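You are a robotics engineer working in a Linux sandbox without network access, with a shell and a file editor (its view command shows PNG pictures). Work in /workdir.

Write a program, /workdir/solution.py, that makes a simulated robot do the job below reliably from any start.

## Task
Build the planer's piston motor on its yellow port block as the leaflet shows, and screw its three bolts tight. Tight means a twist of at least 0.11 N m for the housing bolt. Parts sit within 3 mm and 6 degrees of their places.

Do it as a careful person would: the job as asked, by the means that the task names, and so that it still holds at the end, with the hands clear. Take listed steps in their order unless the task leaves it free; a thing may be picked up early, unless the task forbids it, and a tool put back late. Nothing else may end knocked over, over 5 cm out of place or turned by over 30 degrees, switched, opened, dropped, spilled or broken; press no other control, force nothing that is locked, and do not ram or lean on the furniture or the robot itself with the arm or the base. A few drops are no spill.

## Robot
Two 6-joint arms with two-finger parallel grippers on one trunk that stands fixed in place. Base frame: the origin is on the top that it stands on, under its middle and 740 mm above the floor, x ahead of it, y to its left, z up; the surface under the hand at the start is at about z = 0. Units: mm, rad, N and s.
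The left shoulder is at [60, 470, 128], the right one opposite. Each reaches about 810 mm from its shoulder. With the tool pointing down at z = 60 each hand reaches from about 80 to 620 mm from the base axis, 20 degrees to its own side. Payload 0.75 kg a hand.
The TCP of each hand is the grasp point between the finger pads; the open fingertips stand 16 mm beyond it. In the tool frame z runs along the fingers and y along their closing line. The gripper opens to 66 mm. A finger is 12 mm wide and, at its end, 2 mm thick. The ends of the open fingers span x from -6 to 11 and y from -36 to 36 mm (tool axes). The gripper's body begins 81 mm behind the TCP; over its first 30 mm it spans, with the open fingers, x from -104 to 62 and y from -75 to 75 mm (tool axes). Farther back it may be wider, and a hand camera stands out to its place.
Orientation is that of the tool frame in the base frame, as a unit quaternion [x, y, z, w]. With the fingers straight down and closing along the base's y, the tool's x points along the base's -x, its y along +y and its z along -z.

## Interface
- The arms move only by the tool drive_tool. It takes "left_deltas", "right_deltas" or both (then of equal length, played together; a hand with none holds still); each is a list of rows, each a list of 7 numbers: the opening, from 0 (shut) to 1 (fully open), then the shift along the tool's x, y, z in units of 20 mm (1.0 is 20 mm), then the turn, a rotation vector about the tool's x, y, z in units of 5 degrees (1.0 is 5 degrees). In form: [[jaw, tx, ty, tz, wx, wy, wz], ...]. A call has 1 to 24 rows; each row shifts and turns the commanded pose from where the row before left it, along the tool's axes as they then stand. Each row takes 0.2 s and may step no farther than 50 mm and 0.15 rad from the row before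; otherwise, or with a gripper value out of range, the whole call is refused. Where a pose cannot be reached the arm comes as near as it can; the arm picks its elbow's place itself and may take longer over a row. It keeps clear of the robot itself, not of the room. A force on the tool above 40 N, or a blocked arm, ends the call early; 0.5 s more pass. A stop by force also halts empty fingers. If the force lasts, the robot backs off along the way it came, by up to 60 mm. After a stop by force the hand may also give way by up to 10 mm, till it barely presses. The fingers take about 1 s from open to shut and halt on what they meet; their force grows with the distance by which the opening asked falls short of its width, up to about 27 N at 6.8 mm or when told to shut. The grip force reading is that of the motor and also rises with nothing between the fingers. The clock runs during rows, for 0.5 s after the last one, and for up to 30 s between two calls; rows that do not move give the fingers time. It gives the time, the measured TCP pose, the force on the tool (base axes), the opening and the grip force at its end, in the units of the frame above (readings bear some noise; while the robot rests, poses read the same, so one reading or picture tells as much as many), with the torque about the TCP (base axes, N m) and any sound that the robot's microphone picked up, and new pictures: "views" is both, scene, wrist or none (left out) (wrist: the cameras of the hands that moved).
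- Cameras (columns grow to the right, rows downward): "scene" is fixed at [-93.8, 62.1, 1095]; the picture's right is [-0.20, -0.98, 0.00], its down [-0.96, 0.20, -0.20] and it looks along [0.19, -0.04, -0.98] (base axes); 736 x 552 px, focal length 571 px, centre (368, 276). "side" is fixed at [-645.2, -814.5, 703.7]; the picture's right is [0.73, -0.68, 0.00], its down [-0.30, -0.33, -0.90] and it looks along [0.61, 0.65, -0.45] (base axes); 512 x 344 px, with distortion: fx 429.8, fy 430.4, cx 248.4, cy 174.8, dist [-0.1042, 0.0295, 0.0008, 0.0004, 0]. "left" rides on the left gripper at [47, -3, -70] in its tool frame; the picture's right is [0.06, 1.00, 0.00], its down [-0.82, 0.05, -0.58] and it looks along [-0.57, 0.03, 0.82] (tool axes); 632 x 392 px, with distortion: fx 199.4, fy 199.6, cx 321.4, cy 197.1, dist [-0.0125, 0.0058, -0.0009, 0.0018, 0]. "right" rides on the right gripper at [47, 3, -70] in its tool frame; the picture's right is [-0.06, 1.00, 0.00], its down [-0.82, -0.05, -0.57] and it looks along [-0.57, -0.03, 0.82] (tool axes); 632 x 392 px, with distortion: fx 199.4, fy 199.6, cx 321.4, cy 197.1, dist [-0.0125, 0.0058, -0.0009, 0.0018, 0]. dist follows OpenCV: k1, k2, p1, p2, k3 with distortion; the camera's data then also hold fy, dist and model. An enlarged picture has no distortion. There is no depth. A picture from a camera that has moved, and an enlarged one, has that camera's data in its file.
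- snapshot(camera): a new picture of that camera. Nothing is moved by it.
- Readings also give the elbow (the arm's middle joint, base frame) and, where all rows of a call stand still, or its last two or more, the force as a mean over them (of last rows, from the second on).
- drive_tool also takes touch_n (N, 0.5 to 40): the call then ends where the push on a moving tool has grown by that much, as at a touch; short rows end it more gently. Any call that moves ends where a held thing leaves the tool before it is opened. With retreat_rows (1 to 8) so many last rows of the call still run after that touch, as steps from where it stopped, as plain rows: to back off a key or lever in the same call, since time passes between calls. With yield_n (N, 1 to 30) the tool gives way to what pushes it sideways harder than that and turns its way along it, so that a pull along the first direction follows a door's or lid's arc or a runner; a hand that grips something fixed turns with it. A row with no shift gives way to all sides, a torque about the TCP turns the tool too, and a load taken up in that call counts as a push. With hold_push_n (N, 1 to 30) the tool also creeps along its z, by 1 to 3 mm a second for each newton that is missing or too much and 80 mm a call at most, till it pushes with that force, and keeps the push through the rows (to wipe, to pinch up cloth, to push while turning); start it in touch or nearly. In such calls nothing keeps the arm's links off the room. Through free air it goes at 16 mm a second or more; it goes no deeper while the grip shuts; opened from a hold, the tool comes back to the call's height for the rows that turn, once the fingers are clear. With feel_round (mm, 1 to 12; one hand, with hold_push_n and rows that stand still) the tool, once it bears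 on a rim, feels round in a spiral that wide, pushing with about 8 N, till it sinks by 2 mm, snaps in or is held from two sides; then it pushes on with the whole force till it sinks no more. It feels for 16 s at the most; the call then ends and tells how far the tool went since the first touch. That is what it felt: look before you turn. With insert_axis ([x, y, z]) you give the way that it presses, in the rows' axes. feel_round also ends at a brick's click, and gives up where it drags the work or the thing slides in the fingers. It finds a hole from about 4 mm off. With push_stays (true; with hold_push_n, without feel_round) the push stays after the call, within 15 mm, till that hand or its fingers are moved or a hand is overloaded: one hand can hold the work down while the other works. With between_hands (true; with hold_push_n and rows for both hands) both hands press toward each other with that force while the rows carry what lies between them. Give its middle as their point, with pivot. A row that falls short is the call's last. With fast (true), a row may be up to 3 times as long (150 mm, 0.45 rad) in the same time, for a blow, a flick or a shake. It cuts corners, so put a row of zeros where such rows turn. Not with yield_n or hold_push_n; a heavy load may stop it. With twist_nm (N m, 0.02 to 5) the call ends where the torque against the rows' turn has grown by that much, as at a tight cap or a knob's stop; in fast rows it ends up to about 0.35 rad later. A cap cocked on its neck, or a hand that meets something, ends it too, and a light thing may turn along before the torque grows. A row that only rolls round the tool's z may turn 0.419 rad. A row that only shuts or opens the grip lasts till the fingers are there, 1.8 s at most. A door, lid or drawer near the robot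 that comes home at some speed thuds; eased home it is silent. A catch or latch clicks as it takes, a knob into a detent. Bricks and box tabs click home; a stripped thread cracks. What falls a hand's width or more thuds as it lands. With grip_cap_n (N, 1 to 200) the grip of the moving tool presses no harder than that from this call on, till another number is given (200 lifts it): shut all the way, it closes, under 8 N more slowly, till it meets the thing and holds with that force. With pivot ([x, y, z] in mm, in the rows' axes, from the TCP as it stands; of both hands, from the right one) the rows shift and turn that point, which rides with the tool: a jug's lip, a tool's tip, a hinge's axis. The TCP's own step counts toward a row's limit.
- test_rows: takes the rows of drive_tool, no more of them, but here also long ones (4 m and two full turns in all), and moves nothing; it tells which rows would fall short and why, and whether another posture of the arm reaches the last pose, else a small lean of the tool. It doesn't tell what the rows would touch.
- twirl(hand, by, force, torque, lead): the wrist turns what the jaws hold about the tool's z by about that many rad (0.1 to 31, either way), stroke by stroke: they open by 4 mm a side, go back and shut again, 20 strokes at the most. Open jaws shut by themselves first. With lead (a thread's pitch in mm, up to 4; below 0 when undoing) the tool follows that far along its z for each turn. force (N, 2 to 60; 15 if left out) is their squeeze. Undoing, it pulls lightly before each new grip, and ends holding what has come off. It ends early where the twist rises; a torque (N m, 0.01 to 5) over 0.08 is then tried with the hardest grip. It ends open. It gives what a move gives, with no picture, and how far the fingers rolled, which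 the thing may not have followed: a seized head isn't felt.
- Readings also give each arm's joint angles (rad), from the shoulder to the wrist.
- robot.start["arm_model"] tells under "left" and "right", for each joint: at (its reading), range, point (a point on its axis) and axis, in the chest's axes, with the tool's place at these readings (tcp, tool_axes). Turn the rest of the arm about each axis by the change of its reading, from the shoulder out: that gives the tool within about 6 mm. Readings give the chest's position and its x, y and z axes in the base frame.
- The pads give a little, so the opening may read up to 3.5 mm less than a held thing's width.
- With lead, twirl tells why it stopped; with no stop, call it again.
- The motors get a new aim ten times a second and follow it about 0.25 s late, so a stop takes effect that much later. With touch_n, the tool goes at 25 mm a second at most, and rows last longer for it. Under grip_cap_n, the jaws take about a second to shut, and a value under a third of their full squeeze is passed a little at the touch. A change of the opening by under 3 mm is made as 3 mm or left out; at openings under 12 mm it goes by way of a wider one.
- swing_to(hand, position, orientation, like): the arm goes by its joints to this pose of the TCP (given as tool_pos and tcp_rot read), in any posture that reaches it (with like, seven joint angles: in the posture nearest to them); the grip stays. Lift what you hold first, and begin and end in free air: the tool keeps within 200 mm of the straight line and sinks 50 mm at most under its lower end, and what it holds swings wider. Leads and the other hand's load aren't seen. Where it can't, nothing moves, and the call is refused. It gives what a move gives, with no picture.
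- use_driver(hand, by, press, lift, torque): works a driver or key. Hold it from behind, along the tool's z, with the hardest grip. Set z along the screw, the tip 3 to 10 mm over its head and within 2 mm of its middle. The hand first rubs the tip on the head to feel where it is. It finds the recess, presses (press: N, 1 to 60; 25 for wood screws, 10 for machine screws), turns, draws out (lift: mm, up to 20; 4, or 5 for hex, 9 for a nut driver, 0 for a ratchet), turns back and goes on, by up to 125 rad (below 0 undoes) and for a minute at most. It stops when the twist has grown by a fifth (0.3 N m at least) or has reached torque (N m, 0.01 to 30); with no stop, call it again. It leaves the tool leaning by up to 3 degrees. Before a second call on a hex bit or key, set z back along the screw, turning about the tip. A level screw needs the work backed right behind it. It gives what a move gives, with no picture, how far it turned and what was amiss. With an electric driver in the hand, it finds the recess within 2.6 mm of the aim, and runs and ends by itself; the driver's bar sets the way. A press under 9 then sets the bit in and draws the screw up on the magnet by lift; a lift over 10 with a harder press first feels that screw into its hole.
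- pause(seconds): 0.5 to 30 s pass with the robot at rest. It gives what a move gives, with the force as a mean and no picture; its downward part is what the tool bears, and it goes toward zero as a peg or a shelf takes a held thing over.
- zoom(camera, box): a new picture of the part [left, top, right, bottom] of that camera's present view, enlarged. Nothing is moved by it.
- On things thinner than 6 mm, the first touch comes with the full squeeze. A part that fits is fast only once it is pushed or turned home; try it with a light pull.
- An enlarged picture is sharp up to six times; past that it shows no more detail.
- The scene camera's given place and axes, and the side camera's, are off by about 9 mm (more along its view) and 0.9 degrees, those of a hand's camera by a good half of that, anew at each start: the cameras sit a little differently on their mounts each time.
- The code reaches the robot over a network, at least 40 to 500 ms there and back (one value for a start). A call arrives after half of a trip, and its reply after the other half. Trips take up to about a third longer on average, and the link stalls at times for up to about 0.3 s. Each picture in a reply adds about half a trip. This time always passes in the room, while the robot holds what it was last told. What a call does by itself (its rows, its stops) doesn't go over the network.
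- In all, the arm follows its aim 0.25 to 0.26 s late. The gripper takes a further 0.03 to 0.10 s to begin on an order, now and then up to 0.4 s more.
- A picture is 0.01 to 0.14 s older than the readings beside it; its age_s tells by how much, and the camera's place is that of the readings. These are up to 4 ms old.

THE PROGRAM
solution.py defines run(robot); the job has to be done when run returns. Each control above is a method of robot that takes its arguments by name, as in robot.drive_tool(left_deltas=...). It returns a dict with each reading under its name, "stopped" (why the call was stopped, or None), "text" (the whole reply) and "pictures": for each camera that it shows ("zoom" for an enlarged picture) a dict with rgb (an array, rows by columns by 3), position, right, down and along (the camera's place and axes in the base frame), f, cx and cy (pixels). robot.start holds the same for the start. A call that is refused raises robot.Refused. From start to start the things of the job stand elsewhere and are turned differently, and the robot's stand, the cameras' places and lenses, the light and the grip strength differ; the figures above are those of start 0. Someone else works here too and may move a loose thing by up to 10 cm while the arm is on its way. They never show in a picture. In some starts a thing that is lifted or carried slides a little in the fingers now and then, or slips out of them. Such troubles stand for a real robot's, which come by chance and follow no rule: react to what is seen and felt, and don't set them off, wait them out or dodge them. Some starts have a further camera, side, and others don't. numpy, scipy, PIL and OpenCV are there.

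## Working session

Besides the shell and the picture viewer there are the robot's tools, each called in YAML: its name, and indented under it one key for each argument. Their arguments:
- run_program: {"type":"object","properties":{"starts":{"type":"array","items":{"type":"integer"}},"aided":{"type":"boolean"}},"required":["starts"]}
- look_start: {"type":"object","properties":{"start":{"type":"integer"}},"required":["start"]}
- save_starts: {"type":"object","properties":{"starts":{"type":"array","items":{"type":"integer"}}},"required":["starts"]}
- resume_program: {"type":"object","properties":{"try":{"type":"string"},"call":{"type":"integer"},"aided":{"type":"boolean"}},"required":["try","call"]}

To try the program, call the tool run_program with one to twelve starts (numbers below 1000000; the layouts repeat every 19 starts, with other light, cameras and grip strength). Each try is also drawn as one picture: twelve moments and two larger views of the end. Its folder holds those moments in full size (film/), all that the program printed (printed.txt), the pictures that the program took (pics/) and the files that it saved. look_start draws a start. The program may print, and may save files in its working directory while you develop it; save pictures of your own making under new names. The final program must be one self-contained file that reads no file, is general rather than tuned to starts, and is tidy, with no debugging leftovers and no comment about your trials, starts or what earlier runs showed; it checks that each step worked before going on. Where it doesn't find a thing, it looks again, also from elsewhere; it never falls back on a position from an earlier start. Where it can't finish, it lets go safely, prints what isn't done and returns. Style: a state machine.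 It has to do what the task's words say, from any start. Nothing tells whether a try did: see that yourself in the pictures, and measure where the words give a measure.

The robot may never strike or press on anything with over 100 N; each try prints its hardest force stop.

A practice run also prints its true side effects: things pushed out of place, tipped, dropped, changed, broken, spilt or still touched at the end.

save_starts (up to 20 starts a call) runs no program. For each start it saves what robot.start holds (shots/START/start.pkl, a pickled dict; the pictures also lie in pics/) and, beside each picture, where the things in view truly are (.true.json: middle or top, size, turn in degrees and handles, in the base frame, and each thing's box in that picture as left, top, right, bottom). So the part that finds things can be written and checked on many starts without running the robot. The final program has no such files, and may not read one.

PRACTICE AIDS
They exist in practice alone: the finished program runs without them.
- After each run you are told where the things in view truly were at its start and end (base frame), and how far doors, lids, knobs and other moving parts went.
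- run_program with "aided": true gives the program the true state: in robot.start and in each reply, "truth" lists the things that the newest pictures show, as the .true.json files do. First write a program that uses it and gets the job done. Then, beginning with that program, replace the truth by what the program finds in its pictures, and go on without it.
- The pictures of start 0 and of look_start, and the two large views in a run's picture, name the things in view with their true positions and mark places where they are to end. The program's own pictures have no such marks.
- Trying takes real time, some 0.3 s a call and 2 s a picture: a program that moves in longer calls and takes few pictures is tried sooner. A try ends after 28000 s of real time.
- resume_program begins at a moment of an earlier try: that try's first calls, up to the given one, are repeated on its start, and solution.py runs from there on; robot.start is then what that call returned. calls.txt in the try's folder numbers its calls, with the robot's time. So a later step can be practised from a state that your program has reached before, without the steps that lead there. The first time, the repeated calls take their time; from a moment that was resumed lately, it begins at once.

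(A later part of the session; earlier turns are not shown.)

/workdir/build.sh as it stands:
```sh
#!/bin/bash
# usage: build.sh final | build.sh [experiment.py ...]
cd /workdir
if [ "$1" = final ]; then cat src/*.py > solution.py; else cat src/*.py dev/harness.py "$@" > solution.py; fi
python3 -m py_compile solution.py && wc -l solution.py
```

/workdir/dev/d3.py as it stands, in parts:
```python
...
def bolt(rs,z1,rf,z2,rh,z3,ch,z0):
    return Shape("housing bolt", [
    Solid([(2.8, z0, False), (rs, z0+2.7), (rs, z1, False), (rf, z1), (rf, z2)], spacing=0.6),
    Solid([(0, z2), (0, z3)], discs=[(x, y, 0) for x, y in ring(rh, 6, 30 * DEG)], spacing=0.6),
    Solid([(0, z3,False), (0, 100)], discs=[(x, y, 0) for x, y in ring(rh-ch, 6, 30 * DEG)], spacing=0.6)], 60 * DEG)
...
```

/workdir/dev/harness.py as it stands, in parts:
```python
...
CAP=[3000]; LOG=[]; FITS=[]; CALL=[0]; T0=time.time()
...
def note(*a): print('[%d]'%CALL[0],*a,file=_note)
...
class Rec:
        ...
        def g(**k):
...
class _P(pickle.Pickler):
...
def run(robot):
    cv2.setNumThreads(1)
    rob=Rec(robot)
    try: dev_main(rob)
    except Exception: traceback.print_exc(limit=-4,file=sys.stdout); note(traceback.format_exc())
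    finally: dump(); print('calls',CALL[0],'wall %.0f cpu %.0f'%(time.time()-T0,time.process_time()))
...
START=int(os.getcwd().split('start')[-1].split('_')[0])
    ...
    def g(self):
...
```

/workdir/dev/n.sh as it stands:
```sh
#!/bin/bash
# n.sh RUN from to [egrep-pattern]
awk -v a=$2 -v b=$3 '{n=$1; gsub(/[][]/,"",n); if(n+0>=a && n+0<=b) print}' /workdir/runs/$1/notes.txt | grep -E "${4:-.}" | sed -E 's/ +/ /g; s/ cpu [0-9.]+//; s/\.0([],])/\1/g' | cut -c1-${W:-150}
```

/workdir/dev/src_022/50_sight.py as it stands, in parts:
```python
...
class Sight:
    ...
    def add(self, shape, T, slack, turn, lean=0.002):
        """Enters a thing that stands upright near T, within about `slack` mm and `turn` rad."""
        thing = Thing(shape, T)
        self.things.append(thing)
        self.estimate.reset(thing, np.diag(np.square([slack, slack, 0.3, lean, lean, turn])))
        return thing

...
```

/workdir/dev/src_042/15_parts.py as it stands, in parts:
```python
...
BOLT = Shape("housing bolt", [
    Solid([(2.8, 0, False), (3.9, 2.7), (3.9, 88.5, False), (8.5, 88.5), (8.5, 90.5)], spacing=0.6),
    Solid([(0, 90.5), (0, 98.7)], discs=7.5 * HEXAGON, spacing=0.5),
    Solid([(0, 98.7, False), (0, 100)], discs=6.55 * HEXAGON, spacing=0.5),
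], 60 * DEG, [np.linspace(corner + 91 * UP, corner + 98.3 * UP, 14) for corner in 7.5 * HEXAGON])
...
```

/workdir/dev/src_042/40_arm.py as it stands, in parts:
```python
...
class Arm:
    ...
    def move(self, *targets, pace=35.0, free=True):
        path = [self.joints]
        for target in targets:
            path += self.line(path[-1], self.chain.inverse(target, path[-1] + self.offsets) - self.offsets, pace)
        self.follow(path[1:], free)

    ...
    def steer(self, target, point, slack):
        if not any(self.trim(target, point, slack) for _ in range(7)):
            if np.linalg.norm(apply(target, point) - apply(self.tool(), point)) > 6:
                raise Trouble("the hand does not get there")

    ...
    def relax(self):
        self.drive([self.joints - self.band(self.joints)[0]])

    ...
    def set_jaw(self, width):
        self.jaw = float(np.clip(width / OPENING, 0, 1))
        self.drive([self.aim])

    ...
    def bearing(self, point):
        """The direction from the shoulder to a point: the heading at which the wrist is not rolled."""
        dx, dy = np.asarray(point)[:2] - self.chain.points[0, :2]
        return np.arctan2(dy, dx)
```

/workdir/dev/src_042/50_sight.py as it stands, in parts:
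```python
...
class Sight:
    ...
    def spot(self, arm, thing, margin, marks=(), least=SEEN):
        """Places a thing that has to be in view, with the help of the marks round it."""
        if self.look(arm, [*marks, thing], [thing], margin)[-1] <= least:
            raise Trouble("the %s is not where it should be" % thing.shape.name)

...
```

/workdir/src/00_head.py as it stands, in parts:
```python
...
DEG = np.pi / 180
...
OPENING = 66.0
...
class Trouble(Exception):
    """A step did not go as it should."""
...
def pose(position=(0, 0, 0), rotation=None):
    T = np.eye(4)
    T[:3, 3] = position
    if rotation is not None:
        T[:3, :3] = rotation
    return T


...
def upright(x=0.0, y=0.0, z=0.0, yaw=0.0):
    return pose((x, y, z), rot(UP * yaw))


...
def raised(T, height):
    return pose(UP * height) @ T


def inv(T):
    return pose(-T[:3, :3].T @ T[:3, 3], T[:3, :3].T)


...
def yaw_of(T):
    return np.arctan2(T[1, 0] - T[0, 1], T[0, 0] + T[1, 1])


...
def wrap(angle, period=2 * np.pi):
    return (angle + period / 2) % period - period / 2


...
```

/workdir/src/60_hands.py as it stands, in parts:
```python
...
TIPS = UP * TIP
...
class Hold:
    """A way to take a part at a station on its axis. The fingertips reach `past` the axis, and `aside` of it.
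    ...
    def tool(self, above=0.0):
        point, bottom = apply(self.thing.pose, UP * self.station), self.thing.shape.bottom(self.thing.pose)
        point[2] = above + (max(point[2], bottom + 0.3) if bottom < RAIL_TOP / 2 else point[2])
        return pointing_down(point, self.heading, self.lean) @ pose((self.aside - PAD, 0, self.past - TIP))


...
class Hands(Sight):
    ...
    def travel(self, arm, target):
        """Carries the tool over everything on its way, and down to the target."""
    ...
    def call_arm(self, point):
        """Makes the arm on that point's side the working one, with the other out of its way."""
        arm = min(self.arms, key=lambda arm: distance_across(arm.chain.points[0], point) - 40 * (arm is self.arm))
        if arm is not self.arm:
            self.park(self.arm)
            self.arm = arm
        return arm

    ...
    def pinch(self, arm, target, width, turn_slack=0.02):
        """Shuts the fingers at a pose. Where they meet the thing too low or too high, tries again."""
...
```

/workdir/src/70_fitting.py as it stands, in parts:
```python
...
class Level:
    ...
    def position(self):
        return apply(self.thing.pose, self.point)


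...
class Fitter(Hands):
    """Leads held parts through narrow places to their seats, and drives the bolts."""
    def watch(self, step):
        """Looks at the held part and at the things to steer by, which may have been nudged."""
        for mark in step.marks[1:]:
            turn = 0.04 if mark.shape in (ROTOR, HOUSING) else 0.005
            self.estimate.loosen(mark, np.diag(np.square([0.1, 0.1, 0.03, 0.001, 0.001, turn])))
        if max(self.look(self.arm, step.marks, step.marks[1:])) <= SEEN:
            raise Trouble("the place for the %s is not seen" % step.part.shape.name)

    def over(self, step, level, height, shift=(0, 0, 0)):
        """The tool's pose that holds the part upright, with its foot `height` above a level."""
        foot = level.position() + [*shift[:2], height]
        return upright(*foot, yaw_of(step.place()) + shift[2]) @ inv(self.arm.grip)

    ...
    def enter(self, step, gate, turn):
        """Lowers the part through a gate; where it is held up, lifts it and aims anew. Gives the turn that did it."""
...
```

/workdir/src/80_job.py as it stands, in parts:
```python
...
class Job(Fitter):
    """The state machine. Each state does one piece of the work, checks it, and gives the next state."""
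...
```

```bash
cd /workdir; W=150 dev/n.sh 027_start28 1045 1125 | grep -v "fit port\|fit motor" | cut -c1-150 | head -110; grep -h "PLACED piston \[" runs/0[34]*/notes.txt | awk -F'[][]' '{split($6,a," "); if (a[1]^2+a[2]^2>2) print}' | head
```

```text
[1046] mv r n 1 dq [ -9 31 -90 -4 17 0] mm [-10.5 -19.2 -17.5] tcp [174.8 -56.8 133.9] 
[1047] mv r n 1 dq [ -9 24 -100 -7 28 0] mm [-10. -18.9 -15.8] tcp [175.2 -57. 135.9] 
[1048] mv r n 1 dq [ -8 29 -100 -6 28 0] mm [-10.1 -18.6 -15.7] tcp [175.1 -56.5 135.9] 
[1049] mv r n 1 dq [ -8 26 -96 -8 24 0] mm [ -9.8 -20.8 -17.2] tcp [175.4 -58.5 134.3] 
[1050] mv r n 1 dq [ -7 29 -105 -5 28 0] mm [ -9.8 -19.9 -16.2] tcp [175.4 -57.9 135.4] 
[1051] mv r n 1 dq [ -6 29 -102 -8 26 0] mm [-10.4 -18.7 -16.7] tcp [174.8 -56.6 135. ] 
[1052] mv r n 1 dq [ -8 25 -98 -10 26 0] mm [-10.1 -17.5 -15.4] tcp [175.1 -55.5 136.4] 
[1055] mv r n 1 dq [ -9 31 -92 -8 23 0] mm [-10.1 -19.6 -16.3] tcp [175.2 -57.3 133.6] 
[1056] mv r n 1 dq [ -7 26 -98 -8 24 0] mm [-10.8 -19.9 -17.6] tcp [174.4 -57.7 132.4] 
[1057] mv r n 1 dq [ -9 23 -98 -7 21 0] mm [-10.3 -18.7 -15.8] tcp [174.8 -56.8 134.3] 
[1058] mv r n 1 dq [ -8 22 -90 -8 15 0] mm [-10. -20. -15.9] tcp [175.2 -57.8 134.2] 
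[1059] mv r n 1 dq [ -7 27 -98 -7 22 0] mm [-11.2 -19.3 -16.7] tcp [174. -57.1 133.4] 
[1060] mv r n 1 dq [ -9 24 -97 -10 22 0] mm [ -9.6 -21. -16.2] tcp [175.6 -59. 133.9] 
[1061] mv r n 1 dq [ -8 31 -105 -3 26 0] mm [-10.1 -21. -17. ] tcp [175.1 -58.9 132.9] 
[1063] TROUBLE tighten housing bolt 0 Trouble('the fingers missed')
[1063] STATE recover housing bolt 0 t=1981
[1065] mv r n 4 dq [ 0 -22 -121 0 143 1] mm [ 0.7 -19.2 -4.4] tcp [176.2 -76.2 176.4] contact
[1065] STATE tighten housing bolt 0 t=1984
[1067] mv r n 5 dq [ 1 134 -204 10 -3 -20] mm [ -3.9 -17.9 -12.4] tcp [181.4 -55.3 158.7] 
[1068] mv r n 4 dq [ -1 41 -81 7 15 -9] mm [ -8.2 -18.4 -15.4] tcp [177.1 -55.6 148.4] 
[1069] fit housing bolt f 622 sup 0.47 mer 0.46 d [-0.96 0.03 -2.12] [-0.02 0.31 20.48] chi 1.3
[1070] mv r n 1 dq [-10 18 -74 10 0 682] mm [-19.1 -17.6 -19.3] tcp [165.6 -54.5 142.9] 
[1071] mv r n 1 dq [-11 11 -89 -48 7 0] mm [-18.3 -15.6 -18.3] tcp [166.4 -53.1 144.5] 
[1072] mv r n 1 dq [-20 12 -82 -27 7 0] mm [-18.7 -17. -18.8] tcp [166. -54.4 143.6] 
[1073] mv r n 1 dq [-22 16 -92 -24 14 0] mm [-18.9 -17.4 -18.8] tcp [165.8 -54.9 143.5] 
[1074] mv r n 1 dq [-21 14 -90 -26 8 0] mm [-18.9 -16.8 -19.2] tcp [165.7 -54.3 143.3] 
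[1075] mv r n 1 dq [-24 13 -89 -22 9 0] mm [-19. -17.9 -20.1] tcp [165.7 -55.2 142.2] 
[1076] mv r n 1 dq [-24 17 -97 -20 17 0] mm [-19.3 -16.8 -19.9] tcp [165.5 -54.3 142.5] 
[1077] mv r n 6 dq [-23 22 -71 -22 -15 17] mm [-20. -14.8 -16.1] tcp [164.5 -51.3 136.5] 
[1078] mv r n 1 dq [-26 16 -81 -26 15 0] mm [-20.6 -14.1 -17.5] tcp [164.1 -51.6 134.9] 
[1079] mv r n 1 dq [-28 10 -79 -24 10 0] mm [-21.2 -15.7 -18.7] tcp [163.6 -53.1 133.8] 
[1080] mv r n 1 dq [-27 15 -90 -26 18 0] mm [-21. -15.9 -18.2] tcp [163.7 -53.5 134.3] 
[1081] mv r n 1 dq [-28 18 -92 -24 19 0] mm [-20.8 -15.2 -17.9] tcp [164. -52.8 134.5] 
[1082] mv r n 1 dq [-29 15 -87 -22 17 0] mm [-20.5 -15.1 -17.2] tcp [164.2 -52.8 135.3] 
[1083] mv r n 1 dq [-28 19 -90 -22 20 0] mm [-20.2 -14. -16.2] tcp [164.6 -51.8 136.3] 
[1084] mv r n 1 dq [-28 17 -84 -21 17 0] mm [-20.4 -14.9 -17.1] tcp [164.3 -52.4 135.3] 
[1087] drive_tool STOPPED stopped in row 5 (right hand): the force on the tool passed its limit at 40 N (the readings are from after the stop); the co
[1087] TROUBLE tighten housing bolt 0 Trouble('stopped in row 5 (right hand): the force on the tool passed its limit at 40 N (the readings are from af
[1087] STATE recover housing bolt 0 t=2026
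[1089] mv r n 4 dq [ 0 -20 -113 0 134 2] mm [ -3.8 -14.1 2.7] tcp [162.9 -77.7 183.6] contact
[1089] STATE tighten housing bolt 0 t=2029
[1091] mv r n 5 dq [ -17 131 -172 -18 -49 -16] mm [ -1.4 -15.2 -10.7] tcp [183.6 -52.5 159.4] 
[1092] mv r n 4 dq [ 4 28 -56 5 -1 -3] mm [ -2. -13.9 -4.2] tcp [182.9 -51.5 159.2] 
[1093] fit housing bolt f 689 sup 0.59 mer 0.59 d [ 0. 0.67 -0.84] [ 0.99 0.44 14.08] chi 1.3
[1094] mv r n 1 dq [ 9 39 -70 -5 15 -244] mm [ -0.2 -13.9 -2.6] tcp [184.6 -51.5 158.8] 
[1095] mv r n 1 dq [ 3 32 -59 10 8 0] mm [ -0.7 -12.7 -2.9] tcp [184.2 -50.3 158.7] 
[1096] mv r n 1 dq [ 3 32 -59 6 14 0] mm [ -1.6 -12.8 -2.6] tcp [183.3 -50.5 158.8] 
[1097] mv r n 1 dq [ 1 30 -56 6 7 0] mm [ -2.2 -13.2 -2.8] tcp [182.7 -50.8 158.7] 
[1098] mv r n 1 dq [ 0 33 -60 5 10 0] mm [ -2.8 -13.4 -2.9] tcp [182.4 -51.1 158.6] 
[1099] mv r n 1 dq [ 0 34 -61 5 10 0] mm [ -2.8 -13.3 -2.9] tcp [182.2 -51. 158.7] 
[1100] mv r n 1 dq [ 0 35 -64 3 14 0] mm [ -2.9 -13.2 -2.9] tcp [182.2 -50.8 158.7] 
[1101] mv r n 3 dq [ 1 39 -37 3 -17 -9] mm [ -2.8 -12.4 5.9] tcp [182.1 -50. 158.4] 
[1102] mv r n 1 dq [ 0 51 -54 3 9 0] mm [ -2.7 -12.6 6.7] tcp [182. -50.3 158.3] 
[1103] mv r n 1 dq [ 0 51 -54 3 7 0] mm [ -2.6 -11.9 6.7] tcp [182.1 -49.6 158.4] 
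[1104] mv r n 1 dq [ -1 51 -53 3 10 0] mm [ -2.8 -11.9 6.7] tcp [182.1 -49.7 158.3] 
[1105] mv r n 1 dq [ -1 51 -53 5 10 0] mm [ -3. -12.8 6.7] tcp [181.8 -50.5 158.3] 
[1106] mv r n 1 dq [ -1 53 -56 3 10 0] mm [ -3.1 -13.3 6.7] tcp [181.8 -51. 158.4] 
[1107] mv r n 1 dq [ 0 58 -63 3 17 0] mm [ -2.8 -12.7 7. ] tcp [181.9 -50.5 158.5] 
[1108] mv r n 1 dq [ -1 54 -57 5 11 0] mm [ -2.7 -11.9 6.8] tcp [182.1 -49.7 158.4] 
[1111] mv r n 1 dq [ -1 51 -48 3 8 0] mm [ -2.8 -11.3 8.1] tcp [182.1 -49. 158.4] 
[1112] mv r n 1 dq [ 0 52 -51 0 10 0] mm [ -3.5 -11.7 8.1] tcp [181.6 -49.6 158.3] 
[1113] mv r n 1 dq [ -2 58 -58 3 17 0] mm [ -3.5 -13. 8.1] tcp [181.3 -50.7 158.4] 
[1114] mv r n 1 dq [ -1 62 -64 1 19 0] mm [ -3.5 -12.6 8.3] tcp [181.3 -50.4 158.4] 
[1115] mv r n 1 dq [ 0 58 -58 0 13 0] mm [ -3.5 -13.1 8.1] tcp [181.2 -50.8 158.3] 
[1116] mv r n 1 dq [ -2 61 -62 3 16 0] mm [ -3.6 -13. 8.4] tcp [181.2 -50.8 158.5] 
[1117] mv r n 1 dq [ 0 58 -58 0 10 0] mm [ -3.5 -13.2 8.3] tcp [181.1 -51. 158.5] 
[1120] mv r n 1 dq [ 3 50 -64 10 -22 0] mm [ -3. -24. -0.4] tcp [181.6 -61.5 147.7] 
[1121] drive_tool STOPPED stopped in row 5 (right hand): the force on the tool passed its limit at 40 N (the readings are from after the stop); the co
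[1121] TROUBLE tighten housing bolt 0 Trouble('stopped in row 5 (right hand): the force on the tool passed its limit at 40 N (the readings are from af
[1121] STATE recover housing bolt 0 t=2082
[1123] mv r n 3 dq [ 0 -16 -95 0 110 -1] mm [ -4.3 -12.7 3.5] tcp [176.8 -77.1 183.3] contact
[1123] STATE tighten housing bolt 0 t=2085
[1125] mv r n 5 dq [ 3 123 -157 8 -40 -10] mm [ -4.2 -12.5 -10.6] tcp [180.8 -49.6 158.9] 
```

```bash
cd /workdir; cat > dev/seat2.py <<'E'
# ---- rehearsal on starts < 19: housing only, turned after its first bolt; later bolts let go in the lug
CAP[0]=4600
RNG=np.random.default_rng(START*13+5); LEFT=dict(turns=2); DONE=set()
def regrip(self):
    step,arm=self.step,self.arm; bolt=step.part
    heading=arm.bearing(bolt.middle); heading+=wrap(yaw_of(bolt.pose)+30*DEG-heading,BOLT.period)
    hold=Hold(bolt,93.2,13,heading,12*DEG); arm.jaw=22/OPENING
    self.travel(arm,hold.tool(20)); arm.move(hold.tool(12),pace=8); self.spot(arm,bolt,12,step.marks); arm.steer(hold.tool(10),TIPS,[1,1,2.5,.015,.015,.02]); arm.move(hold.tool(1),pace=5)
    self.pinch(arm,hold.tool(),13); return arm.tool()
def twist_housing(self):
    step,arm=self.step,self.arm; LEFT['turns']-=1; step.troubles=0
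    T0=raised(regrip(self),14); a=RNG.choice([-1,1])*RNG.uniform(25,48)*DEG; B=self.block.pose
    arm.move(T0,pace=5,free=False); arm.move(*[B@upright(yaw=k*a)@inv(B)@T0 for k in np.linspace(0,1,6)[1:]],pace=4,free=False)
    arm.relax(); arm.set_jaw(22); note('DROPPED housing turned by %.0f'%(a/DEG)); raise Trouble('rehearsed turn')
Job.twist_housing=twist_housing
_check=Job.check
def check(self):
    r=_check(self)
    return self.twist_housing if START<19 and len(self.steps)==3 and LEFT['turns'] else r
check.__name__='check'; Job.check=check
_insert=Fitter.insert
def insert(self,step):
    n=len(self.steps); arm=self.arm
    if START<19 and n<3 and n not in DONE:
        DONE.add(n); g=step.gates[0]; self.travel(arm,self.over(step,g,20)); self.watch(step)
        arm.move(self.over(step,g,4),pace=8); self.enter(step,g,np.zeros(3))
        arm.set_jaw(arm.held_width+10); note('DROPPED',step.part.shape.name,step.part.pose[:3,3]-g.position()); raise Trouble('rehearsed drop')
    _insert(self,step)
Fitter.insert=insert
_tighten=Job.tighten
def tighten(self):
    if START<19 and START%2: self.call_arm(self.arms[0].chain.points[0])
    return _tighten(self)
tighten.__name__='tighten'; Job.tighten=tighten
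def dev_main(rob):
    job=Job(rob)
    if START<19: job.steps=job.steps[-4:]
    job.run(job.survey)
E
./build.sh dev/seat2.py
```

```text
2208 solution.py
```

run_program:
  starts: [0,1,2,3,38,39,40,41,42,43,44,45]

```text
start 0: the program ran to its end; ended at 1707 s after 792 calls; force stops 0; side effects: none; picture: runs/043_start0/film.png
truly, at the start (base frame, mm): valve plate middle [75.0, 145.0, 16.0], turned -70.0 degrees; cylinder barrel middle [175.0, 179.0, 24.0], turned -86.0 degrees; ball guide middle [295.0, 129.0, 7.0], turned -108.0 degrees; piston retainer middle [75.0, 235.0, 15.0], turned -90.0 degrees; motor piston middle [59.0, -169.0, 29.0], turned -90.0 degrees; motor piston middle [59.0, -215.0, 29.0], turned -90.0 degrees; motor piston middle [59.0, -261.0, 29.0], turned -90.0 degrees; motor piston middle [105.0, -169.0, 29.0], turned -90.0 degrees; motor piston middle [105.0, -215.0, 29.0], turned -90.0 degrees; motor piston middle [105.0, -261.0, 29.0], turned -90.0 degrees; motor piston middle [151.0, -169.0, 29.0], turned -90.0 degrees; motor piston middle [151.0, -215.0, 29.0], turned -90.0 degrees; motor piston middle [151.0, -261.0, 29.0], turned -90.0 degrees; drive shaft middle [250.0, -166.0, 58.0], turned -90.0 degrees; thrust plate middle [75.0, 325.0, 16.0], turned -90.0 degrees; motor housing middle [210.0, 320.0, 49.0], turned -80.0 degrees
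truly, at the end (base frame, mm): valve plate middle [75.0, 145.0, 16.0], turned -70.0 degrees; cylinder barrel middle [175.0, 179.0, 24.0], turned -86.0 degrees; ball guide middle [295.0, 129.0, 7.0], turned -108.0 degrees; piston retainer middle [75.0, 235.0, 15.0], turned -90.0 degrees; motor piston middle [59.0, -169.0, 29.0], turned -90.0 degrees; motor piston middle [59.0, -215.0, 29.0], turned -90.0 degrees; motor piston middle [59.0, -261.0, 29.0], turned -90.0 degrees; motor piston middle [105.0, -169.0, 29.0], turned -90.0 degrees; motor piston middle [105.0, -215.0, 29.0], turned -90.0 degrees; motor piston middle [105.0, -261.0, 29.0], turned -90.0 degrees; motor piston middle [151.0, -169.0, 29.0], turned -90.0 degrees; motor piston middle [151.0, -215.0, 29.0], turned -90.0 degrees; motor piston middle [151.0, -261.0, 29.0], turned -90.0 degrees; drive shaft middle [250.0, -166.0, 58.0], turned -90.0 degrees; thrust plate middle [75.0, 325.0, 16.0], turned -90.0 degrees; motor housing middle [219.0, 0.0, 93.0], turned -90.0 degrees
Trouble: rehearsed turn
Trouble: rehearsed turn
Trouble: rehearsed drop
Trouble: rehearsed drop
The motor is built and its bolts are tight.
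calls 792 wall 1682 cpu 163

start 1: the program ran to its end; ended at 3297 s after 1810 calls; force stops 1, the hardest at 40 N; side effects: none; picture: runs/043_start1/film.png
truly, at the start (base frame, mm): valve plate middle [75.0, 145.0, 16.0], turned -70.0 degrees; cylinder barrel middle [180.0, 167.0, 24.0], turned -102.0 degrees; ball guide middle [262.0, 170.0, 7.0], turned -65.0 degrees; piston retainer middle [75.0, 235.0, 15.0], turned -90.0 degrees; motor piston middle [59.0, -169.0, 29.0], turned -90.0 degrees; motor piston middle [59.0, -215.0, 29.0], turned -90.0 degrees; motor piston middle [59.0, -261.0, 29.0], turned -90.0 degrees; motor piston middle [105.0, -169.0, 29.0], turned -90.0 degrees; motor piston middle [105.0, -215.0, 29.0], turned -90.0 degrees; motor piston middle [105.0, -261.0, 29.0], turned -90.0 degrees; motor piston middle [151.0, -169.0, 29.0], turned -90.0 degrees; motor piston middle [151.0, -215.0, 29.0], turned -90.0 degrees; motor piston middle [151.0, -261.0, 29.0], turned -90.0 degrees; drive shaft middle [250.0, -166.0, 58.0], turned -90.0 degrees; thrust plate middle [75.0, 325.0, 16.0], turned -90.0 degrees; motor housing middle [226.0, 285.0, 49.0], turned -89.0 degrees
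truly, at the end (base frame, mm): valve plate middle [75.0, 145.0, 16.0], turned -70.0 degrees; cylinder barrel middle [180.0, 167.0, 24.0], turned -102.0 degrees; ball guide middle [262.0, 170.0, 7.0], turned -65.0 degrees; piston retainer middle [75.0, 235.0, 15.0], turned -90.0 degrees; motor piston middle [59.0, -169.0, 29.0], turned -90.0 degrees; motor piston middle [59.0, -215.0, 29.0], turned -90.0 degrees; motor piston middle [59.0, -261.0, 29.0], turned -90.0 degrees; motor piston middle [105.0, -169.0, 29.0], turned -90.0 degrees; motor piston middle [105.0, -215.0, 29.0], turned -90.0 degrees; motor piston middle [105.0, -261.0, 29.0], turned -90.0 degrees; motor piston middle [151.0, -169.0, 29.0], turned -90.0 degrees; motor piston middle [151.0, -215.0, 29.0], turned -90.0 degrees; motor piston middle [151.0, -261.0, 29.0], turned -90.0 degrees; drive shaft middle [250.0, -166.0, 58.0], turned -90.0 degrees; thrust plate middle [75.0, 325.0, 16.0], turned -90.0 degrees; motor housing middle [219.0, 0.0, 93.0], turned -90.0 degrees
Trouble: rehearsed turn
Trouble: rehearsed turn
Trouble: rehearsed drop
Trouble: rehearsed drop
Trouble: a bolt does not get tight
Trouble: a bolt does not get tight
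Trouble: a bolt does not get tight
Trouble: a bolt does not get tight
Trouble: a bolt does not get tight
Trouble: stopped in row 11 (left hand): the force on the tool passed its limit at 40 N (the readings are from after the stop); the commanded pose is now the measured one
Trouble: a bolt does not get tight
Trouble: a bolt does not get tight
Trouble: a bolt does not get tight
The motor is built and its bolts are tight.
calls 1810 wall 2699 cpu 208

start 2: the program ran to its end; ended at 546 s after 306 calls; force stops 0; side effects: none; picture: runs/043_start2/film.png
truly, at the start (base frame, mm): valve plate middle [75.0, 145.0, 16.0], turned -70.0 degrees; cylinder barrel middle [161.0, 146.0, 24.0], turned -96.0 degrees; ball guide middle [236.0, 163.0, 7.0], turned -112.0 degrees; piston retainer middle [75.0, 235.0, 15.0], turned -90.0 degrees; motor piston middle [59.0, -169.0, 29.0], turned -90.0 degrees; motor piston middle [59.0, -215.0, 29.0], turned -90.0 degrees; motor piston middle [59.0, -261.0, 29.0], turned -90.0 degrees; motor piston middle [105.0, -169.0, 29.0], turned -90.0 degrees; motor piston middle [105.0, -215.0, 29.0], turned -90.0 degrees; motor piston middle [105.0, -261.0, 29.0], turned -90.0 degrees; motor piston middle [151.0, -169.0, 29.0], turned -90.0 degrees; motor piston middle [151.0, -215.0, 29.0], turned -90.0 degrees; motor piston middle [151.0, -261.0, 29.0], turned -90.0 degrees; drive shaft middle [250.0, -166.0, 58.0], turned -90.0 degrees; thrust plate middle [75.0, 325.0, 16.0], turned -90.0 degrees; motor housing middle [286.0, 265.0, 49.0], turned -102.0 degrees
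truly, at the end (base frame, mm): valve plate middle [75.0, 145.0, 16.0], turned -70.0 degrees; cylinder barrel middle [161.0, 146.0, 24.0], turned -96.0 degrees; ball guide middle [236.0, 163.0, 7.0], turned -112.0 degrees; piston retainer middle [75.0, 235.0, 15.0], turned -90.0 degrees; motor piston middle [59.0, -169.0, 29.0], turned -90.0 degrees; motor piston middle [59.0, -215.0, 29.0], turned -90.0 degrees; motor piston middle [59.0, -261.0, 29.0], turned -90.0 degrees; motor piston middle [105.0, -169.0, 29.0], turned -90.0 degrees; motor piston middle [105.0, -215.0, 29.0], turned -90.0 degrees; motor piston middle [105.0, -261.0, 29.0], turned -90.0 degrees; motor piston middle [151.0, -169.0, 29.0], turned -90.0 degrees; motor piston middle [151.0, -215.0, 29.0], turned -90.0 degrees; motor piston middle [151.0, -261.0, 29.0], turned -90.0 degrees; drive shaft middle [250.0, -166.0, 58.0], turned -90.0 degrees; thrust plate middle [75.0, 325.0, 16.0], turned -90.0 degrees; motor housing middle [218.0, 4.0, 93.0], turned -66.0 degrees
Trouble: stopped in row 10 (right hand): the held thing left the tool; the commanded pose is now the measured one
Trouble: rehearsed turn
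Trouble: a pose is out of reach
Trouble: a pose is out of reach
Trouble: a pose is out of reach
Trouble: a pose is out of reach
Trouble: a pose is out of reach
Trouble: a pose is out of reach
Trouble: a pose is out of reach
Trouble: a pose is out of reach
Trouble: a pose is out of reach
Trouble: a pose is out of reach
Not fitted: housing bolt, housing bolt, housing bolt
Bolts not tight: 3
calls 306 wall 873 cpu 159

start 3: the program ran to its end; ended at 3515 s after 1566 calls; force stops 1, the hardest at 40 N; side effects: none; picture: runs/043_start3/film.png
truly, at the start (base frame, mm): valve plate middle [75.0, 145.0, 16.0], turned -70.0 degrees; cylinder barrel middle [174.0, 146.0, 24.0], turned -76.0 degrees; ball guide middle [307.0, 158.0, 7.0], turned -117.0 degrees; piston retainer middle [75.0, 235.0, 15.0], turned -90.0 degrees; motor piston middle [59.0, -169.0, 29.0], turned -90.0 degrees; motor piston middle [59.0, -215.0, 29.0], turned -90.0 degrees; motor piston middle [59.0, -261.0, 29.0], turned -90.0 degrees; motor piston middle [105.0, -169.0, 29.0], turned -90.0 degrees; motor piston middle [105.0, -215.0, 29.0], turned -90.0 degrees; motor piston middle [105.0, -261.0, 29.0], turned -90.0 degrees; motor piston middle [151.0, -169.0, 29.0], turned -90.0 degrees; motor piston middle [151.0, -215.0, 29.0], turned -90.0 degrees; motor piston middle [151.0, -261.0, 29.0], turned -90.0 degrees; drive shaft middle [250.0, -166.0, 58.0], turned -90.0 degrees; thrust plate middle [75.0, 325.0, 16.0], turned -90.0 degrees; motor housing middle [290.0, 276.0, 49.0], turned -80.0 degrees
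truly, at the end (base frame, mm): valve plate middle [75.0, 145.0, 16.0], turned -70.0 degrees; cylinder barrel middle [174.0, 146.0, 24.0], turned -76.0 degrees; ball guide middle [307.0, 158.0, 7.0], turned -117.0 degrees; piston retainer middle [75.0, 235.0, 15.0], turned -90.0 degrees; motor piston middle [59.0, -169.0, 29.0], turned -90.0 degrees; motor piston middle [59.0, -215.0, 29.0], turned -90.0 degrees; motor piston middle [59.0, -261.0, 29.0], turned -90.0 degrees; motor piston middle [105.0, -169.0, 29.0], turned -90.0 degrees; motor piston middle [105.0, -215.0, 29.0], turned -90.0 degrees; motor piston middle [105.0, -261.0, 29.0], turned -90.0 degrees; motor piston middle [151.0, -169.0, 29.0], turned -90.0 degrees; motor piston middle [151.0, -215.0, 29.0], turned -90.0 degrees; motor piston middle [151.0, -261.0, 29.0], turned -90.0 degrees; drive shaft middle [250.0, -166.0, 58.0], turned -90.0 degrees; thrust plate middle [75.0, 325.0, 16.0], turned -90.0 degrees; motor housing middle [219.0, 0.0, 93.0], turned -90.0 degrees
Trouble: rehearsed turn
Trouble: rehearsed turn
Trouble: rehearsed drop
Trouble: rehearsed drop
Trouble: a bolt does not get tight
Trouble: a bolt does not get tight
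Trouble: a bolt does not get tight
Trouble: a bolt does not get tight
Trouble: stopped in row 15 (left hand): the force on the tool passed its limit at 40 N (the readings are from after the stop); the commanded pose is now the measured one
Trouble: a bolt does not get tight
The motor is built and its bolts are tight.
calls 1566 wall 2836 cpu 195

start 38: the program ran to its end; ended at 2282 s after 1066 calls; force stops 0; side effects: none; picture: runs/043_start38/film.png
truly, at the start (base frame, mm): valve plate middle [75.0, 145.0, 16.0], turned -70.0 degrees; cylinder barrel middle [175.0, 179.0, 24.0], turned -86.0 degrees; ball guide middle [295.0, 129.0, 7.0], turned -108.0 degrees; piston retainer middle [75.0, 235.0, 15.0], turned -90.0 degrees; motor piston middle [59.0, -169.0, 29.0], turned -90.0 degrees; motor piston middle [59.0, -215.0, 29.0], turned -90.0 degrees; motor piston middle [59.0, -261.0, 29.0], turned -90.0 degrees; motor piston middle [105.0, -169.0, 29.0], turned -90.0 degrees; motor piston middle [105.0, -215.0, 29.0], turned -90.0 degrees; motor piston middle [105.0, -261.0, 29.0], turned -90.0 degrees; motor piston middle [151.0, -169.0, 29.0], turned -90.0 degrees; motor piston middle [151.0, -215.0, 29.0], turned -90.0 degrees; motor piston middle [151.0, -261.0, 29.0], turned -90.0 degrees; drive shaft middle [250.0, -166.0, 58.0], turned -90.0 degrees; thrust plate middle [75.0, 325.0, 16.0], turned -90.0 degrees; motor housing middle [210.0, 320.0, 49.0], turned -80.0 degrees
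truly, at the end (base frame, mm): cylinder barrel middle [210.0, 0.0, 77.0], turned -89.0 degrees; ball guide middle [210.0, 0.0, 100.0], turned -129.0 degrees; piston retainer middle [210.0, 0.0, 103.0], turned -89.0 degrees; motor piston middle [199.0, -19.0, 85.0], turned -109.0 degrees; motor piston middle [214.0, -21.0, 85.0], turned -110.0 degrees; motor piston middle [227.0, -14.0, 85.0], turned -109.0 degrees; motor piston middle [199.0, 18.0, 85.0], turned -94.0 degrees; motor piston middle [190.0, 7.0, 85.0], turned -92.0 degrees; motor piston middle [190.0, -8.0, 85.0], turned -93.0 degrees; motor piston middle [231.0, 0.0, 85.0], turned -101.0 degrees; motor piston middle [226.0, 14.0, 85.0], turned -89.0 degrees; motor piston middle [213.0, 21.0, 85.0], turned -77.0 degrees; drive shaft middle [210.0, 0.0, 108.0], turned -88.0 degrees; thrust plate middle [210.0, 0.0, 112.0], turned -75.0 degrees; motor housing middle [218.0, 0.0, 93.0], turned -90.0 degrees; housing bolt middle [257.0, 0.0, 85.0], turned -61.0 degrees
The motor is built and its bolts are tight.
calls 1066 wall 2746 cpu 172

start 39: the program ran to its end; ended at 2211 s after 1118 calls; force stops 0; side effects: none; picture: runs/043_start39/film.png
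truly, at the start (base frame, mm): valve plate middle [75.0, 145.0, 16.0], turned -70.0 degrees; cylinder barrel middle [180.0, 167.0, 24.0], turned -102.0 degrees; ball guide middle [262.0, 170.0, 7.0], turned -65.0 degrees; piston retainer middle [75.0, 235.0, 15.0], turned -90.0 degrees; motor piston middle [59.0, -169.0, 29.0], turned -90.0 degrees; motor piston middle [59.0, -215.0, 29.0], turned -90.0 degrees; motor piston middle [59.0, -261.0, 29.0], turned -90.0 degrees; motor piston middle [105.0, -169.0, 29.0], turned -90.0 degrees; motor piston middle [105.0, -215.0, 29.0], turned -90.0 degrees; motor piston middle [105.0, -261.0, 29.0], turned -90.0 degrees; motor piston middle [151.0, -169.0, 29.0], turned -90.0 degrees; motor piston middle [151.0, -215.0, 29.0], turned -90.0 degrees; motor piston middle [151.0, -261.0, 29.0], turned -90.0 degrees; drive shaft middle [250.0, -166.0, 58.0], turned -90.0 degrees; thrust plate middle [75.0, 325.0, 16.0], turned -90.0 degrees; motor housing middle [226.0, 285.0, 49.0], turned -89.0 degrees
truly, at the end (base frame, mm): valve plate middle [210.0, 0.0, 51.0], turned -90.0 degrees; cylinder barrel middle [210.0, 0.0, 77.0], turned -90.0 degrees; ball guide middle [210.0, 0.0, 100.0], turned -80.0 degrees; piston retainer middle [210.0, -1.0, 103.0], turned -89.0 degrees; motor piston middle [214.0, 21.0, 85.0], turned -41.0 degrees; motor piston middle [227.0, 14.0, 85.0], turned -84.0 degrees; motor piston middle [231.0, 0.0, 85.0], turned -103.0 degrees; motor piston middle [190.0, -8.0, 85.0], turned -95.0 degrees; motor piston middle [190.0, 7.0, 85.0], turned -95.0 degrees; motor piston middle [199.0, 18.0, 85.0], turned -121.0 degrees; motor piston middle [227.0, -14.0, 85.0], turned -124.0 degrees;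 motor piston middle [214.0, -22.0, 85.0], turned -161.0 degrees; motor piston middle [199.0, -19.0, 85.0], turned -44.0 degrees; drive shaft middle [210.0, 0.0, 108.0], turned -89.0 degrees; thrust plate middle [210.0, 0.0, 112.0], turned -82.0 degrees; motor housing middle [218.0, 0.0, 93.0], turned -90.0 degrees
The motor is built and its bolts are tight.
calls 1118 wall 2840 cpu 179

start 40: the program ran to its end; ended at 1864 s after 1062 calls; force stops 0; side effects: none; picture: runs/043_start40/film.png
truly, at the start (base frame, mm): valve plate middle [75.0, 145.0, 16.0], turned -70.0 degrees; cylinder barrel middle [161.0, 146.0, 24.0], turned -96.0 degrees; ball guide middle [236.0, 163.0, 7.0], turned -112.0 degrees; piston retainer middle [75.0, 235.0, 15.0], turned -90.0 degrees; motor piston middle [59.0, -169.0, 29.0], turned -90.0 degrees; motor piston middle [59.0, -215.0, 29.0], turned -90.0 degrees; motor piston middle [59.0, -261.0, 29.0], turned -90.0 degrees; motor piston middle [105.0, -169.0, 29.0], turned -90.0 degrees; motor piston middle [105.0, -215.0, 29.0], turned -90.0 degrees; motor piston middle [105.0, -261.0, 29.0], turned -90.0 degrees; motor piston middle [151.0, -169.0, 29.0], turned -90.0 degrees; motor piston middle [151.0, -215.0, 29.0], turned -90.0 degrees; motor piston middle [151.0, -261.0, 29.0], turned -90.0 degrees; drive shaft middle [250.0, -166.0, 58.0], turned -90.0 degrees; thrust plate middle [75.0, 325.0, 16.0], turned -90.0 degrees; motor housing middle [286.0, 265.0, 49.0], turned -102.0 degrees
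truly, at the end (base frame, mm): valve plate middle [210.0, 0.0, 51.0], turned -90.0 degrees; cylinder barrel middle [210.0, 0.0, 77.0], turned -88.0 degrees; ball guide middle [210.0, 0.0, 100.0], turned -126.0 degrees; piston retainer middle [210.0, 0.0, 103.0], turned -88.0 degrees; motor piston middle [213.0, 21.0, 85.0], turned -110.0 degrees; motor piston middle [226.0, 14.0, 85.0], turned -109.0 degrees; motor piston middle [231.0, 1.0, 85.0], turned -119.0 degrees; motor piston middle [190.0, -8.0, 85.0], turned -97.0 degrees; motor piston middle [189.0, 7.0, 85.0], turned -101.0 degrees; motor piston middle [199.0, 18.0, 85.0], turned -103.0 degrees; motor piston middle [227.0, -14.0, 85.0], turned -116.0 degrees; motor piston middle [214.0, -21.0, 85.0], turned -133.0 degrees; motor piston middle [199.0, -19.0, 85.0], turned -44.0 degrees; drive shaft middle [210.0, 0.0, 108.0], turned -86.0 degrees; thrust plate middle [210.0, 0.0, 112.0], turned -73.0 degrees; motor housing middle [218.0, 0.0, 93.0], turned -90.0 degrees
The motor is built and its bolts are tight.
calls 1062 wall 2340 cpu 175

start 41: the program ran to its end; ended at 2005 s after 1077 calls; force stops 0; side effects: none; picture: runs/043_start41/film.png
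truly, at the start (base frame, mm): valve plate middle [75.0, 145.0, 16.0], turned -70.0 degrees; cylinder barrel middle [174.0, 146.0, 24.0], turned -76.0 degrees; ball guide middle [307.0, 158.0, 7.0], turned -117.0 degrees; piston retainer middle [75.0, 235.0, 15.0], turned -90.0 degrees; motor piston middle [59.0, -169.0, 29.0], turned -90.0 degrees; motor piston middle [59.0, -215.0, 29.0], turned -90.0 degrees; motor piston middle [59.0, -261.0, 29.0], turned -90.0 degrees; motor piston middle [105.0, -169.0, 29.0], turned -90.0 degrees; motor piston middle [105.0, -215.0, 29.0], turned -90.0 degrees; motor piston middle [105.0, -261.0, 29.0], turned -90.0 degrees; motor piston middle [151.0, -169.0, 29.0], turned -90.0 degrees; motor piston middle [151.0, -215.0, 29.0], turned -90.0 degrees; motor piston middle [151.0, -261.0, 29.0], turned -90.0 degrees; drive shaft middle [250.0, -166.0, 58.0], turned -90.0 degrees; thrust plate middle [75.0, 325.0, 16.0], turned -90.0 degrees; motor housing middle [290.0, 276.0, 49.0], turned -80.0 degrees
truly, at the end (base frame, mm): valve plate middle [210.0, 0.0, 51.0], turned -90.0 degrees; cylinder barrel middle [210.0, 0.0, 77.0], turned -89.0 degrees; ball guide middle [210.0, 0.0, 100.0], turned -129.0 degrees; piston retainer middle [210.0, 0.0, 103.0], turned -89.0 degrees; motor piston middle [213.0, 21.0, 85.0], turned -112.0 degrees; motor piston middle [226.0, 14.0, 85.0], turned -84.0 degrees; motor piston middle [232.0, 0.0, 85.0], turned -109.0 degrees; motor piston middle [189.0, -8.0, 85.0], turned -93.0 degrees; motor piston middle [190.0, 7.0, 85.0], turned -94.0 degrees; motor piston middle [199.0, 18.0, 85.0], turned -91.0 degrees; motor piston middle [226.0, -14.0, 85.0], turned -122.0 degrees;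 motor piston middle [214.0, -21.0, 85.0], turned -163.0 degrees; motor piston middle [199.0, -19.0, 85.0], turned -42.0 degrees; drive shaft middle [210.0, 0.0, 108.0], turned -87.0 degrees; thrust plate middle [210.0, -1.0, 112.0], turned -78.0 degrees; motor housing middle [218.0, 0.0, 93.0], turned -90.0 degrees
The motor is built and its bolts are tight.
calls 1077 wall 2406 cpu 177

start 42: the program ran to its end; ended at 1912 s after 1125 calls; force stops 0; side effects: none; picture: runs/043_start42/film.png
truly, at the start (base frame, mm): valve plate middle [75.0, 145.0, 16.0], turned -70.0 degrees; cylinder barrel middle [165.0, 177.0, 24.0], turned -84.0 degrees; ball guide middle [237.0, 138.0, 7.0], turned -82.0 degrees; piston retainer middle [75.0, 235.0, 15.0], turned -90.0 degrees; motor piston middle [59.0, -169.0, 29.0], turned -90.0 degrees; motor piston middle [59.0, -215.0, 29.0], turned -90.0 degrees; motor piston middle [59.0, -261.0, 29.0], turned -90.0 degrees; motor piston middle [105.0, -169.0, 29.0], turned -90.0 degrees; motor piston middle [105.0, -215.0, 29.0], turned -90.0 degrees; motor piston middle [105.0, -261.0, 29.0], turned -90.0 degrees; motor piston middle [151.0, -169.0, 29.0], turned -90.0 degrees; motor piston middle [151.0, -215.0, 29.0], turned -90.0 degrees; motor piston middle [151.0, -261.0, 29.0], turned -90.0 degrees; drive shaft middle [250.0, -166.0, 58.0], turned -90.0 degrees; thrust plate middle [75.0, 325.0, 16.0], turned -90.0 degrees; motor housing middle [255.0, 313.0, 49.0], turned -98.0 degrees
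truly, at the end (base frame, mm): valve plate middle [210.0, 0.0, 51.0], turned -90.0 degrees; cylinder barrel middle [210.0, 0.0, 77.0], turned -81.0 degrees; piston retainer middle [210.0, 0.0, 103.0], turned -81.0 degrees; motor piston middle [210.0, 22.0, 85.0], turned -103.0 degrees; motor piston middle [224.0, 16.0, 85.0], turned -75.0 degrees; motor piston middle [231.0, 3.0, 85.0], turned -92.0 degrees; motor piston middle [191.0, -10.0, 85.0], turned -95.0 degrees; motor piston middle [189.0, 4.0, 85.0], turned -90.0 degrees; motor piston middle [197.0, 17.0, 85.0], turned -84.0 degrees; motor piston middle [229.0, -11.0, 85.0], turned -110.0 degrees; motor piston middle [217.0, -20.0, 85.0], turned -131.0 degrees; motor piston middle [202.0, -21.0, 85.0], turned -32.0 degrees; drive shaft middle [210.0, 0.0, 108.0], turned -79.0 degrees; thrust plate middle [210.0, 1.0, 112.0], turned -70.0 degrees; motor housing middle [218.0, -1.0, 93.0], turned -90.0 degrees; housing bolt middle [257.0, 0.0, 85.0], turned -37.0 degrees
The motor is built and its bolts are tight.
calls 1125 wall 2662 cpu 179

start 43: the program ran to its end; ended at 1962 s after 1130 calls; force stops 0; side effects: none; picture: runs/043_start43/film.png
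truly, at the start (base frame, mm): valve plate middle [75.0, 145.0, 16.0], turned -70.0 degrees; cylinder barrel middle [192.0, 155.0, 24.0], turned -79.0 degrees; ball guide middle [280.0, 202.0, 7.0], turned -82.0 degrees; piston retainer middle [75.0, 235.0, 15.0], turned -90.0 degrees; motor piston middle [59.0, -169.0, 29.0], turned -90.0 degrees; motor piston middle [59.0, -215.0, 29.0], turned -90.0 degrees; motor piston middle [59.0, -261.0, 29.0], turned -90.0 degrees; motor piston middle [105.0, -169.0, 29.0], turned -90.0 degrees; motor piston middle [105.0, -215.0, 29.0], turned -90.0 degrees; motor piston middle [105.0, -261.0, 29.0], turned -90.0 degrees; motor piston middle [151.0, -169.0, 29.0], turned -90.0 degrees; motor piston middle [151.0, -215.0, 29.0], turned -90.0 degrees; motor piston middle [151.0, -261.0, 29.0], turned -90.0 degrees; drive shaft middle [250.0, -166.0, 58.0], turned -90.0 degrees; thrust plate middle [75.0, 325.0, 16.0], turned -90.0 degrees; motor housing middle [301.0, 310.0, 49.0], turned -55.0 degrees
truly, at the end (base frame, mm): valve plate middle [210.0, 0.0, 51.0], turned -90.0 degrees; cylinder barrel middle [210.0, 0.0, 77.0], turned -91.0 degrees; ball guide middle [210.0, 0.0, 100.0], turned -25.0 degrees; piston retainer middle [210.0, 0.0, 103.0], turned -91.0 degrees; motor piston middle [214.0, 21.0, 85.0], turned -101.0 degrees; motor piston middle [227.0, 14.0, 85.0], turned -110.0 degrees; motor piston middle [232.0, -1.0, 85.0], turned -111.0 degrees; motor piston middle [190.0, -7.0, 85.0], turned -102.0 degrees; motor piston middle [190.0, 8.0, 85.0], turned -103.0 degrees; motor piston middle [200.0, 19.0, 85.0], turned -119.0 degrees; motor piston middle [226.0, -14.0, 85.0], turned -121.0 degrees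; motor piston middle [213.0, -21.0, 85.0], turned -26.0 degrees; motor piston middle [199.0, -18.0, 85.0], turned -86.0 degrees; drive shaft middle [210.0, 0.0, 108.0], turned -53.0 degrees; thrust plate middle [210.0, 0.0, 112.0], turned -69.0 degrees; motor housing middle [218.0, 0.0, 93.0], turned -90.0 degrees
Trouble: stopped in row 8 (right hand): the held thing left the tool; the commanded pose is now the measured one
Trouble: stopped in row 1 (left hand): the held thing left the tool; the commanded pose is now the measured one
The motor is built and its bolts are tight.
calls 1130 wall 2520 cpu 193

start 44: the program ran to its end; ended at 2139 s after 1134 calls; force stops 0; side effects: none; picture: runs/043_start44/film.png
truly, at the start (base frame, mm): valve plate middle [75.0, 145.0, 16.0], turned -70.0 degrees; cylinder barrel middle [185.0, 140.0, 24.0], turned -82.0 degrees; ball guide middle [183.0, 206.0, 7.0], turned -90.0 degrees; piston retainer middle [75.0, 235.0, 15.0], turned -90.0 degrees; motor piston middle [59.0, -169.0, 29.0], turned -90.0 degrees; motor piston middle [59.0, -215.0, 29.0], turned -90.0 degrees; motor piston middle [59.0, -261.0, 29.0], turned -90.0 degrees; motor piston middle [105.0, -169.0, 29.0], turned -90.0 degrees; motor piston middle [105.0, -215.0, 29.0], turned -90.0 degrees; motor piston middle [105.0, -261.0, 29.0], turned -90.0 degrees; motor piston middle [151.0, -169.0, 29.0], turned -90.0 degrees; motor piston middle [151.0, -215.0, 29.0], turned -90.0 degrees; motor piston middle [151.0, -261.0, 29.0], turned -90.0 degrees; drive shaft middle [250.0, -166.0, 58.0], turned -90.0 degrees; thrust plate middle [75.0, 325.0, 16.0], turned -90.0 degrees; motor housing middle [276.0, 256.0, 49.0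], turned -86.0 degrees
truly, at the end (base frame, mm): cylinder barrel middle [210.0, 0.0, 77.0], turned -91.0 degrees; ball guide middle [210.0, 0.0, 100.0], turned -151.0 degrees; piston retainer middle [210.0, 0.0, 103.0], turned -51.0 degrees; motor piston middle [214.0, 21.0, 85.0], turned -103.0 degrees; motor piston middle [227.0, 13.0, 85.0], turned -106.0 degrees; motor piston middle [231.0, 0.0, 85.0], turned -111.0 degrees; motor piston middle [189.0, -7.0, 85.0], turned -102.0 degrees; motor piston middle [189.0, 8.0, 85.0], turned -101.0 degrees; motor piston middle [199.0, 19.0, 85.0], turned -96.0 degrees; motor piston middle [226.0, -14.0, 85.0], turned -97.0 degrees; motor piston middle [213.0, -21.0, 85.0], turned -91.0 degrees; motor piston middle [198.0, -18.0, 85.0], turned -90.0 degrees; drive shaft middle [210.0, 0.0, 108.0], turned -52.0 degrees; thrust plate middle [210.0, 0.0, 112.0], turned -72.0 degrees; motor housing middle [218.0, 0.0, 93.0], turned -90.0 degrees; housing bolt middle [257.0, 0.0, 85.0], turned -36.0 degrees
The motor is built and its bolts are tight.
calls 1134 wall 2607 cpu 175

start 45: the program ran to its end; ended at 2127 s after 1025 calls; force stops 0; side effects: none; picture: runs/043_start45/film.png
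truly, at the start (base frame, mm): valve plate middle [75.0, 145.0, 16.0], turned -70.0 degrees; cylinder barrel middle [194.0, 166.0, 24.0], turned -78.0 degrees; ball guide middle [263.0, 166.0, 7.0], turned -84.0 degrees; piston retainer middle [75.0, 235.0, 15.0], turned -90.0 degrees; motor piston middle [59.0, -169.0, 29.0], turned -90.0 degrees; motor piston middle [59.0, -215.0, 29.0], turned -90.0 degrees; motor piston middle [59.0, -261.0, 29.0], turned -90.0 degrees; motor piston middle [105.0, -169.0, 29.0], turned -90.0 degrees; motor piston middle [105.0, -215.0, 29.0], turned -90.0 degrees; motor piston middle [105.0, -261.0, 29.0], turned -90.0 degrees; motor piston middle [151.0, -169.0, 29.0], turned -90.0 degrees; motor piston middle [151.0, -215.0, 29.0], turned -90.0 degrees; motor piston middle [151.0, -261.0, 29.0], turned -90.0 degrees; drive shaft middle [250.0, -166.0, 58.0], turned -90.0 degrees; thrust plate middle [75.0, 325.0, 16.0], turned -90.0 degrees; motor housing middle [314.0, 314.0, 49.0], turned -95.0 degrees
truly, at the end (base frame, mm): valve plate middle [210.0, 0.0, 51.0], turned -90.0 degrees; cylinder barrel middle [210.0, 0.0, 77.0], turned -92.0 degrees; ball guide middle [210.0, 0.0, 100.0], turned -92.0 degrees; piston retainer middle [210.0, 0.0, 103.0], turned -92.0 degrees; motor piston middle [215.0, 21.0, 85.0], turned -113.0 degrees; motor piston middle [227.0, 14.0, 85.0], turned -107.0 degrees; motor piston middle [231.0, -1.0, 85.0], turned -111.0 degrees; motor piston middle [189.0, -7.0, 85.0], turned -96.0 degrees; motor piston middle [190.0, 8.0, 85.0], turned -101.0 degrees; motor piston middle [200.0, 19.0, 85.0], turned -97.0 degrees; motor piston middle [226.0, -14.0, 85.0], turned -126.0 degrees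; motor piston middle [213.0, -21.0, 85.0], turned -97.0 degrees; motor piston middle [198.0, -18.0, 85.0], turned -47.0 degrees; drive shaft middle [210.0, 0.0, 108.0], turned -53.0 degrees; thrust plate middle [209.0, 1.0, 112.0], turned -70.0 degrees; motor housing middle [218.0, 0.0, 93.0], turned -90.0 degrees
The motor is built and its bolts are tight.
calls 1025 wall 2510 cpu 177
```

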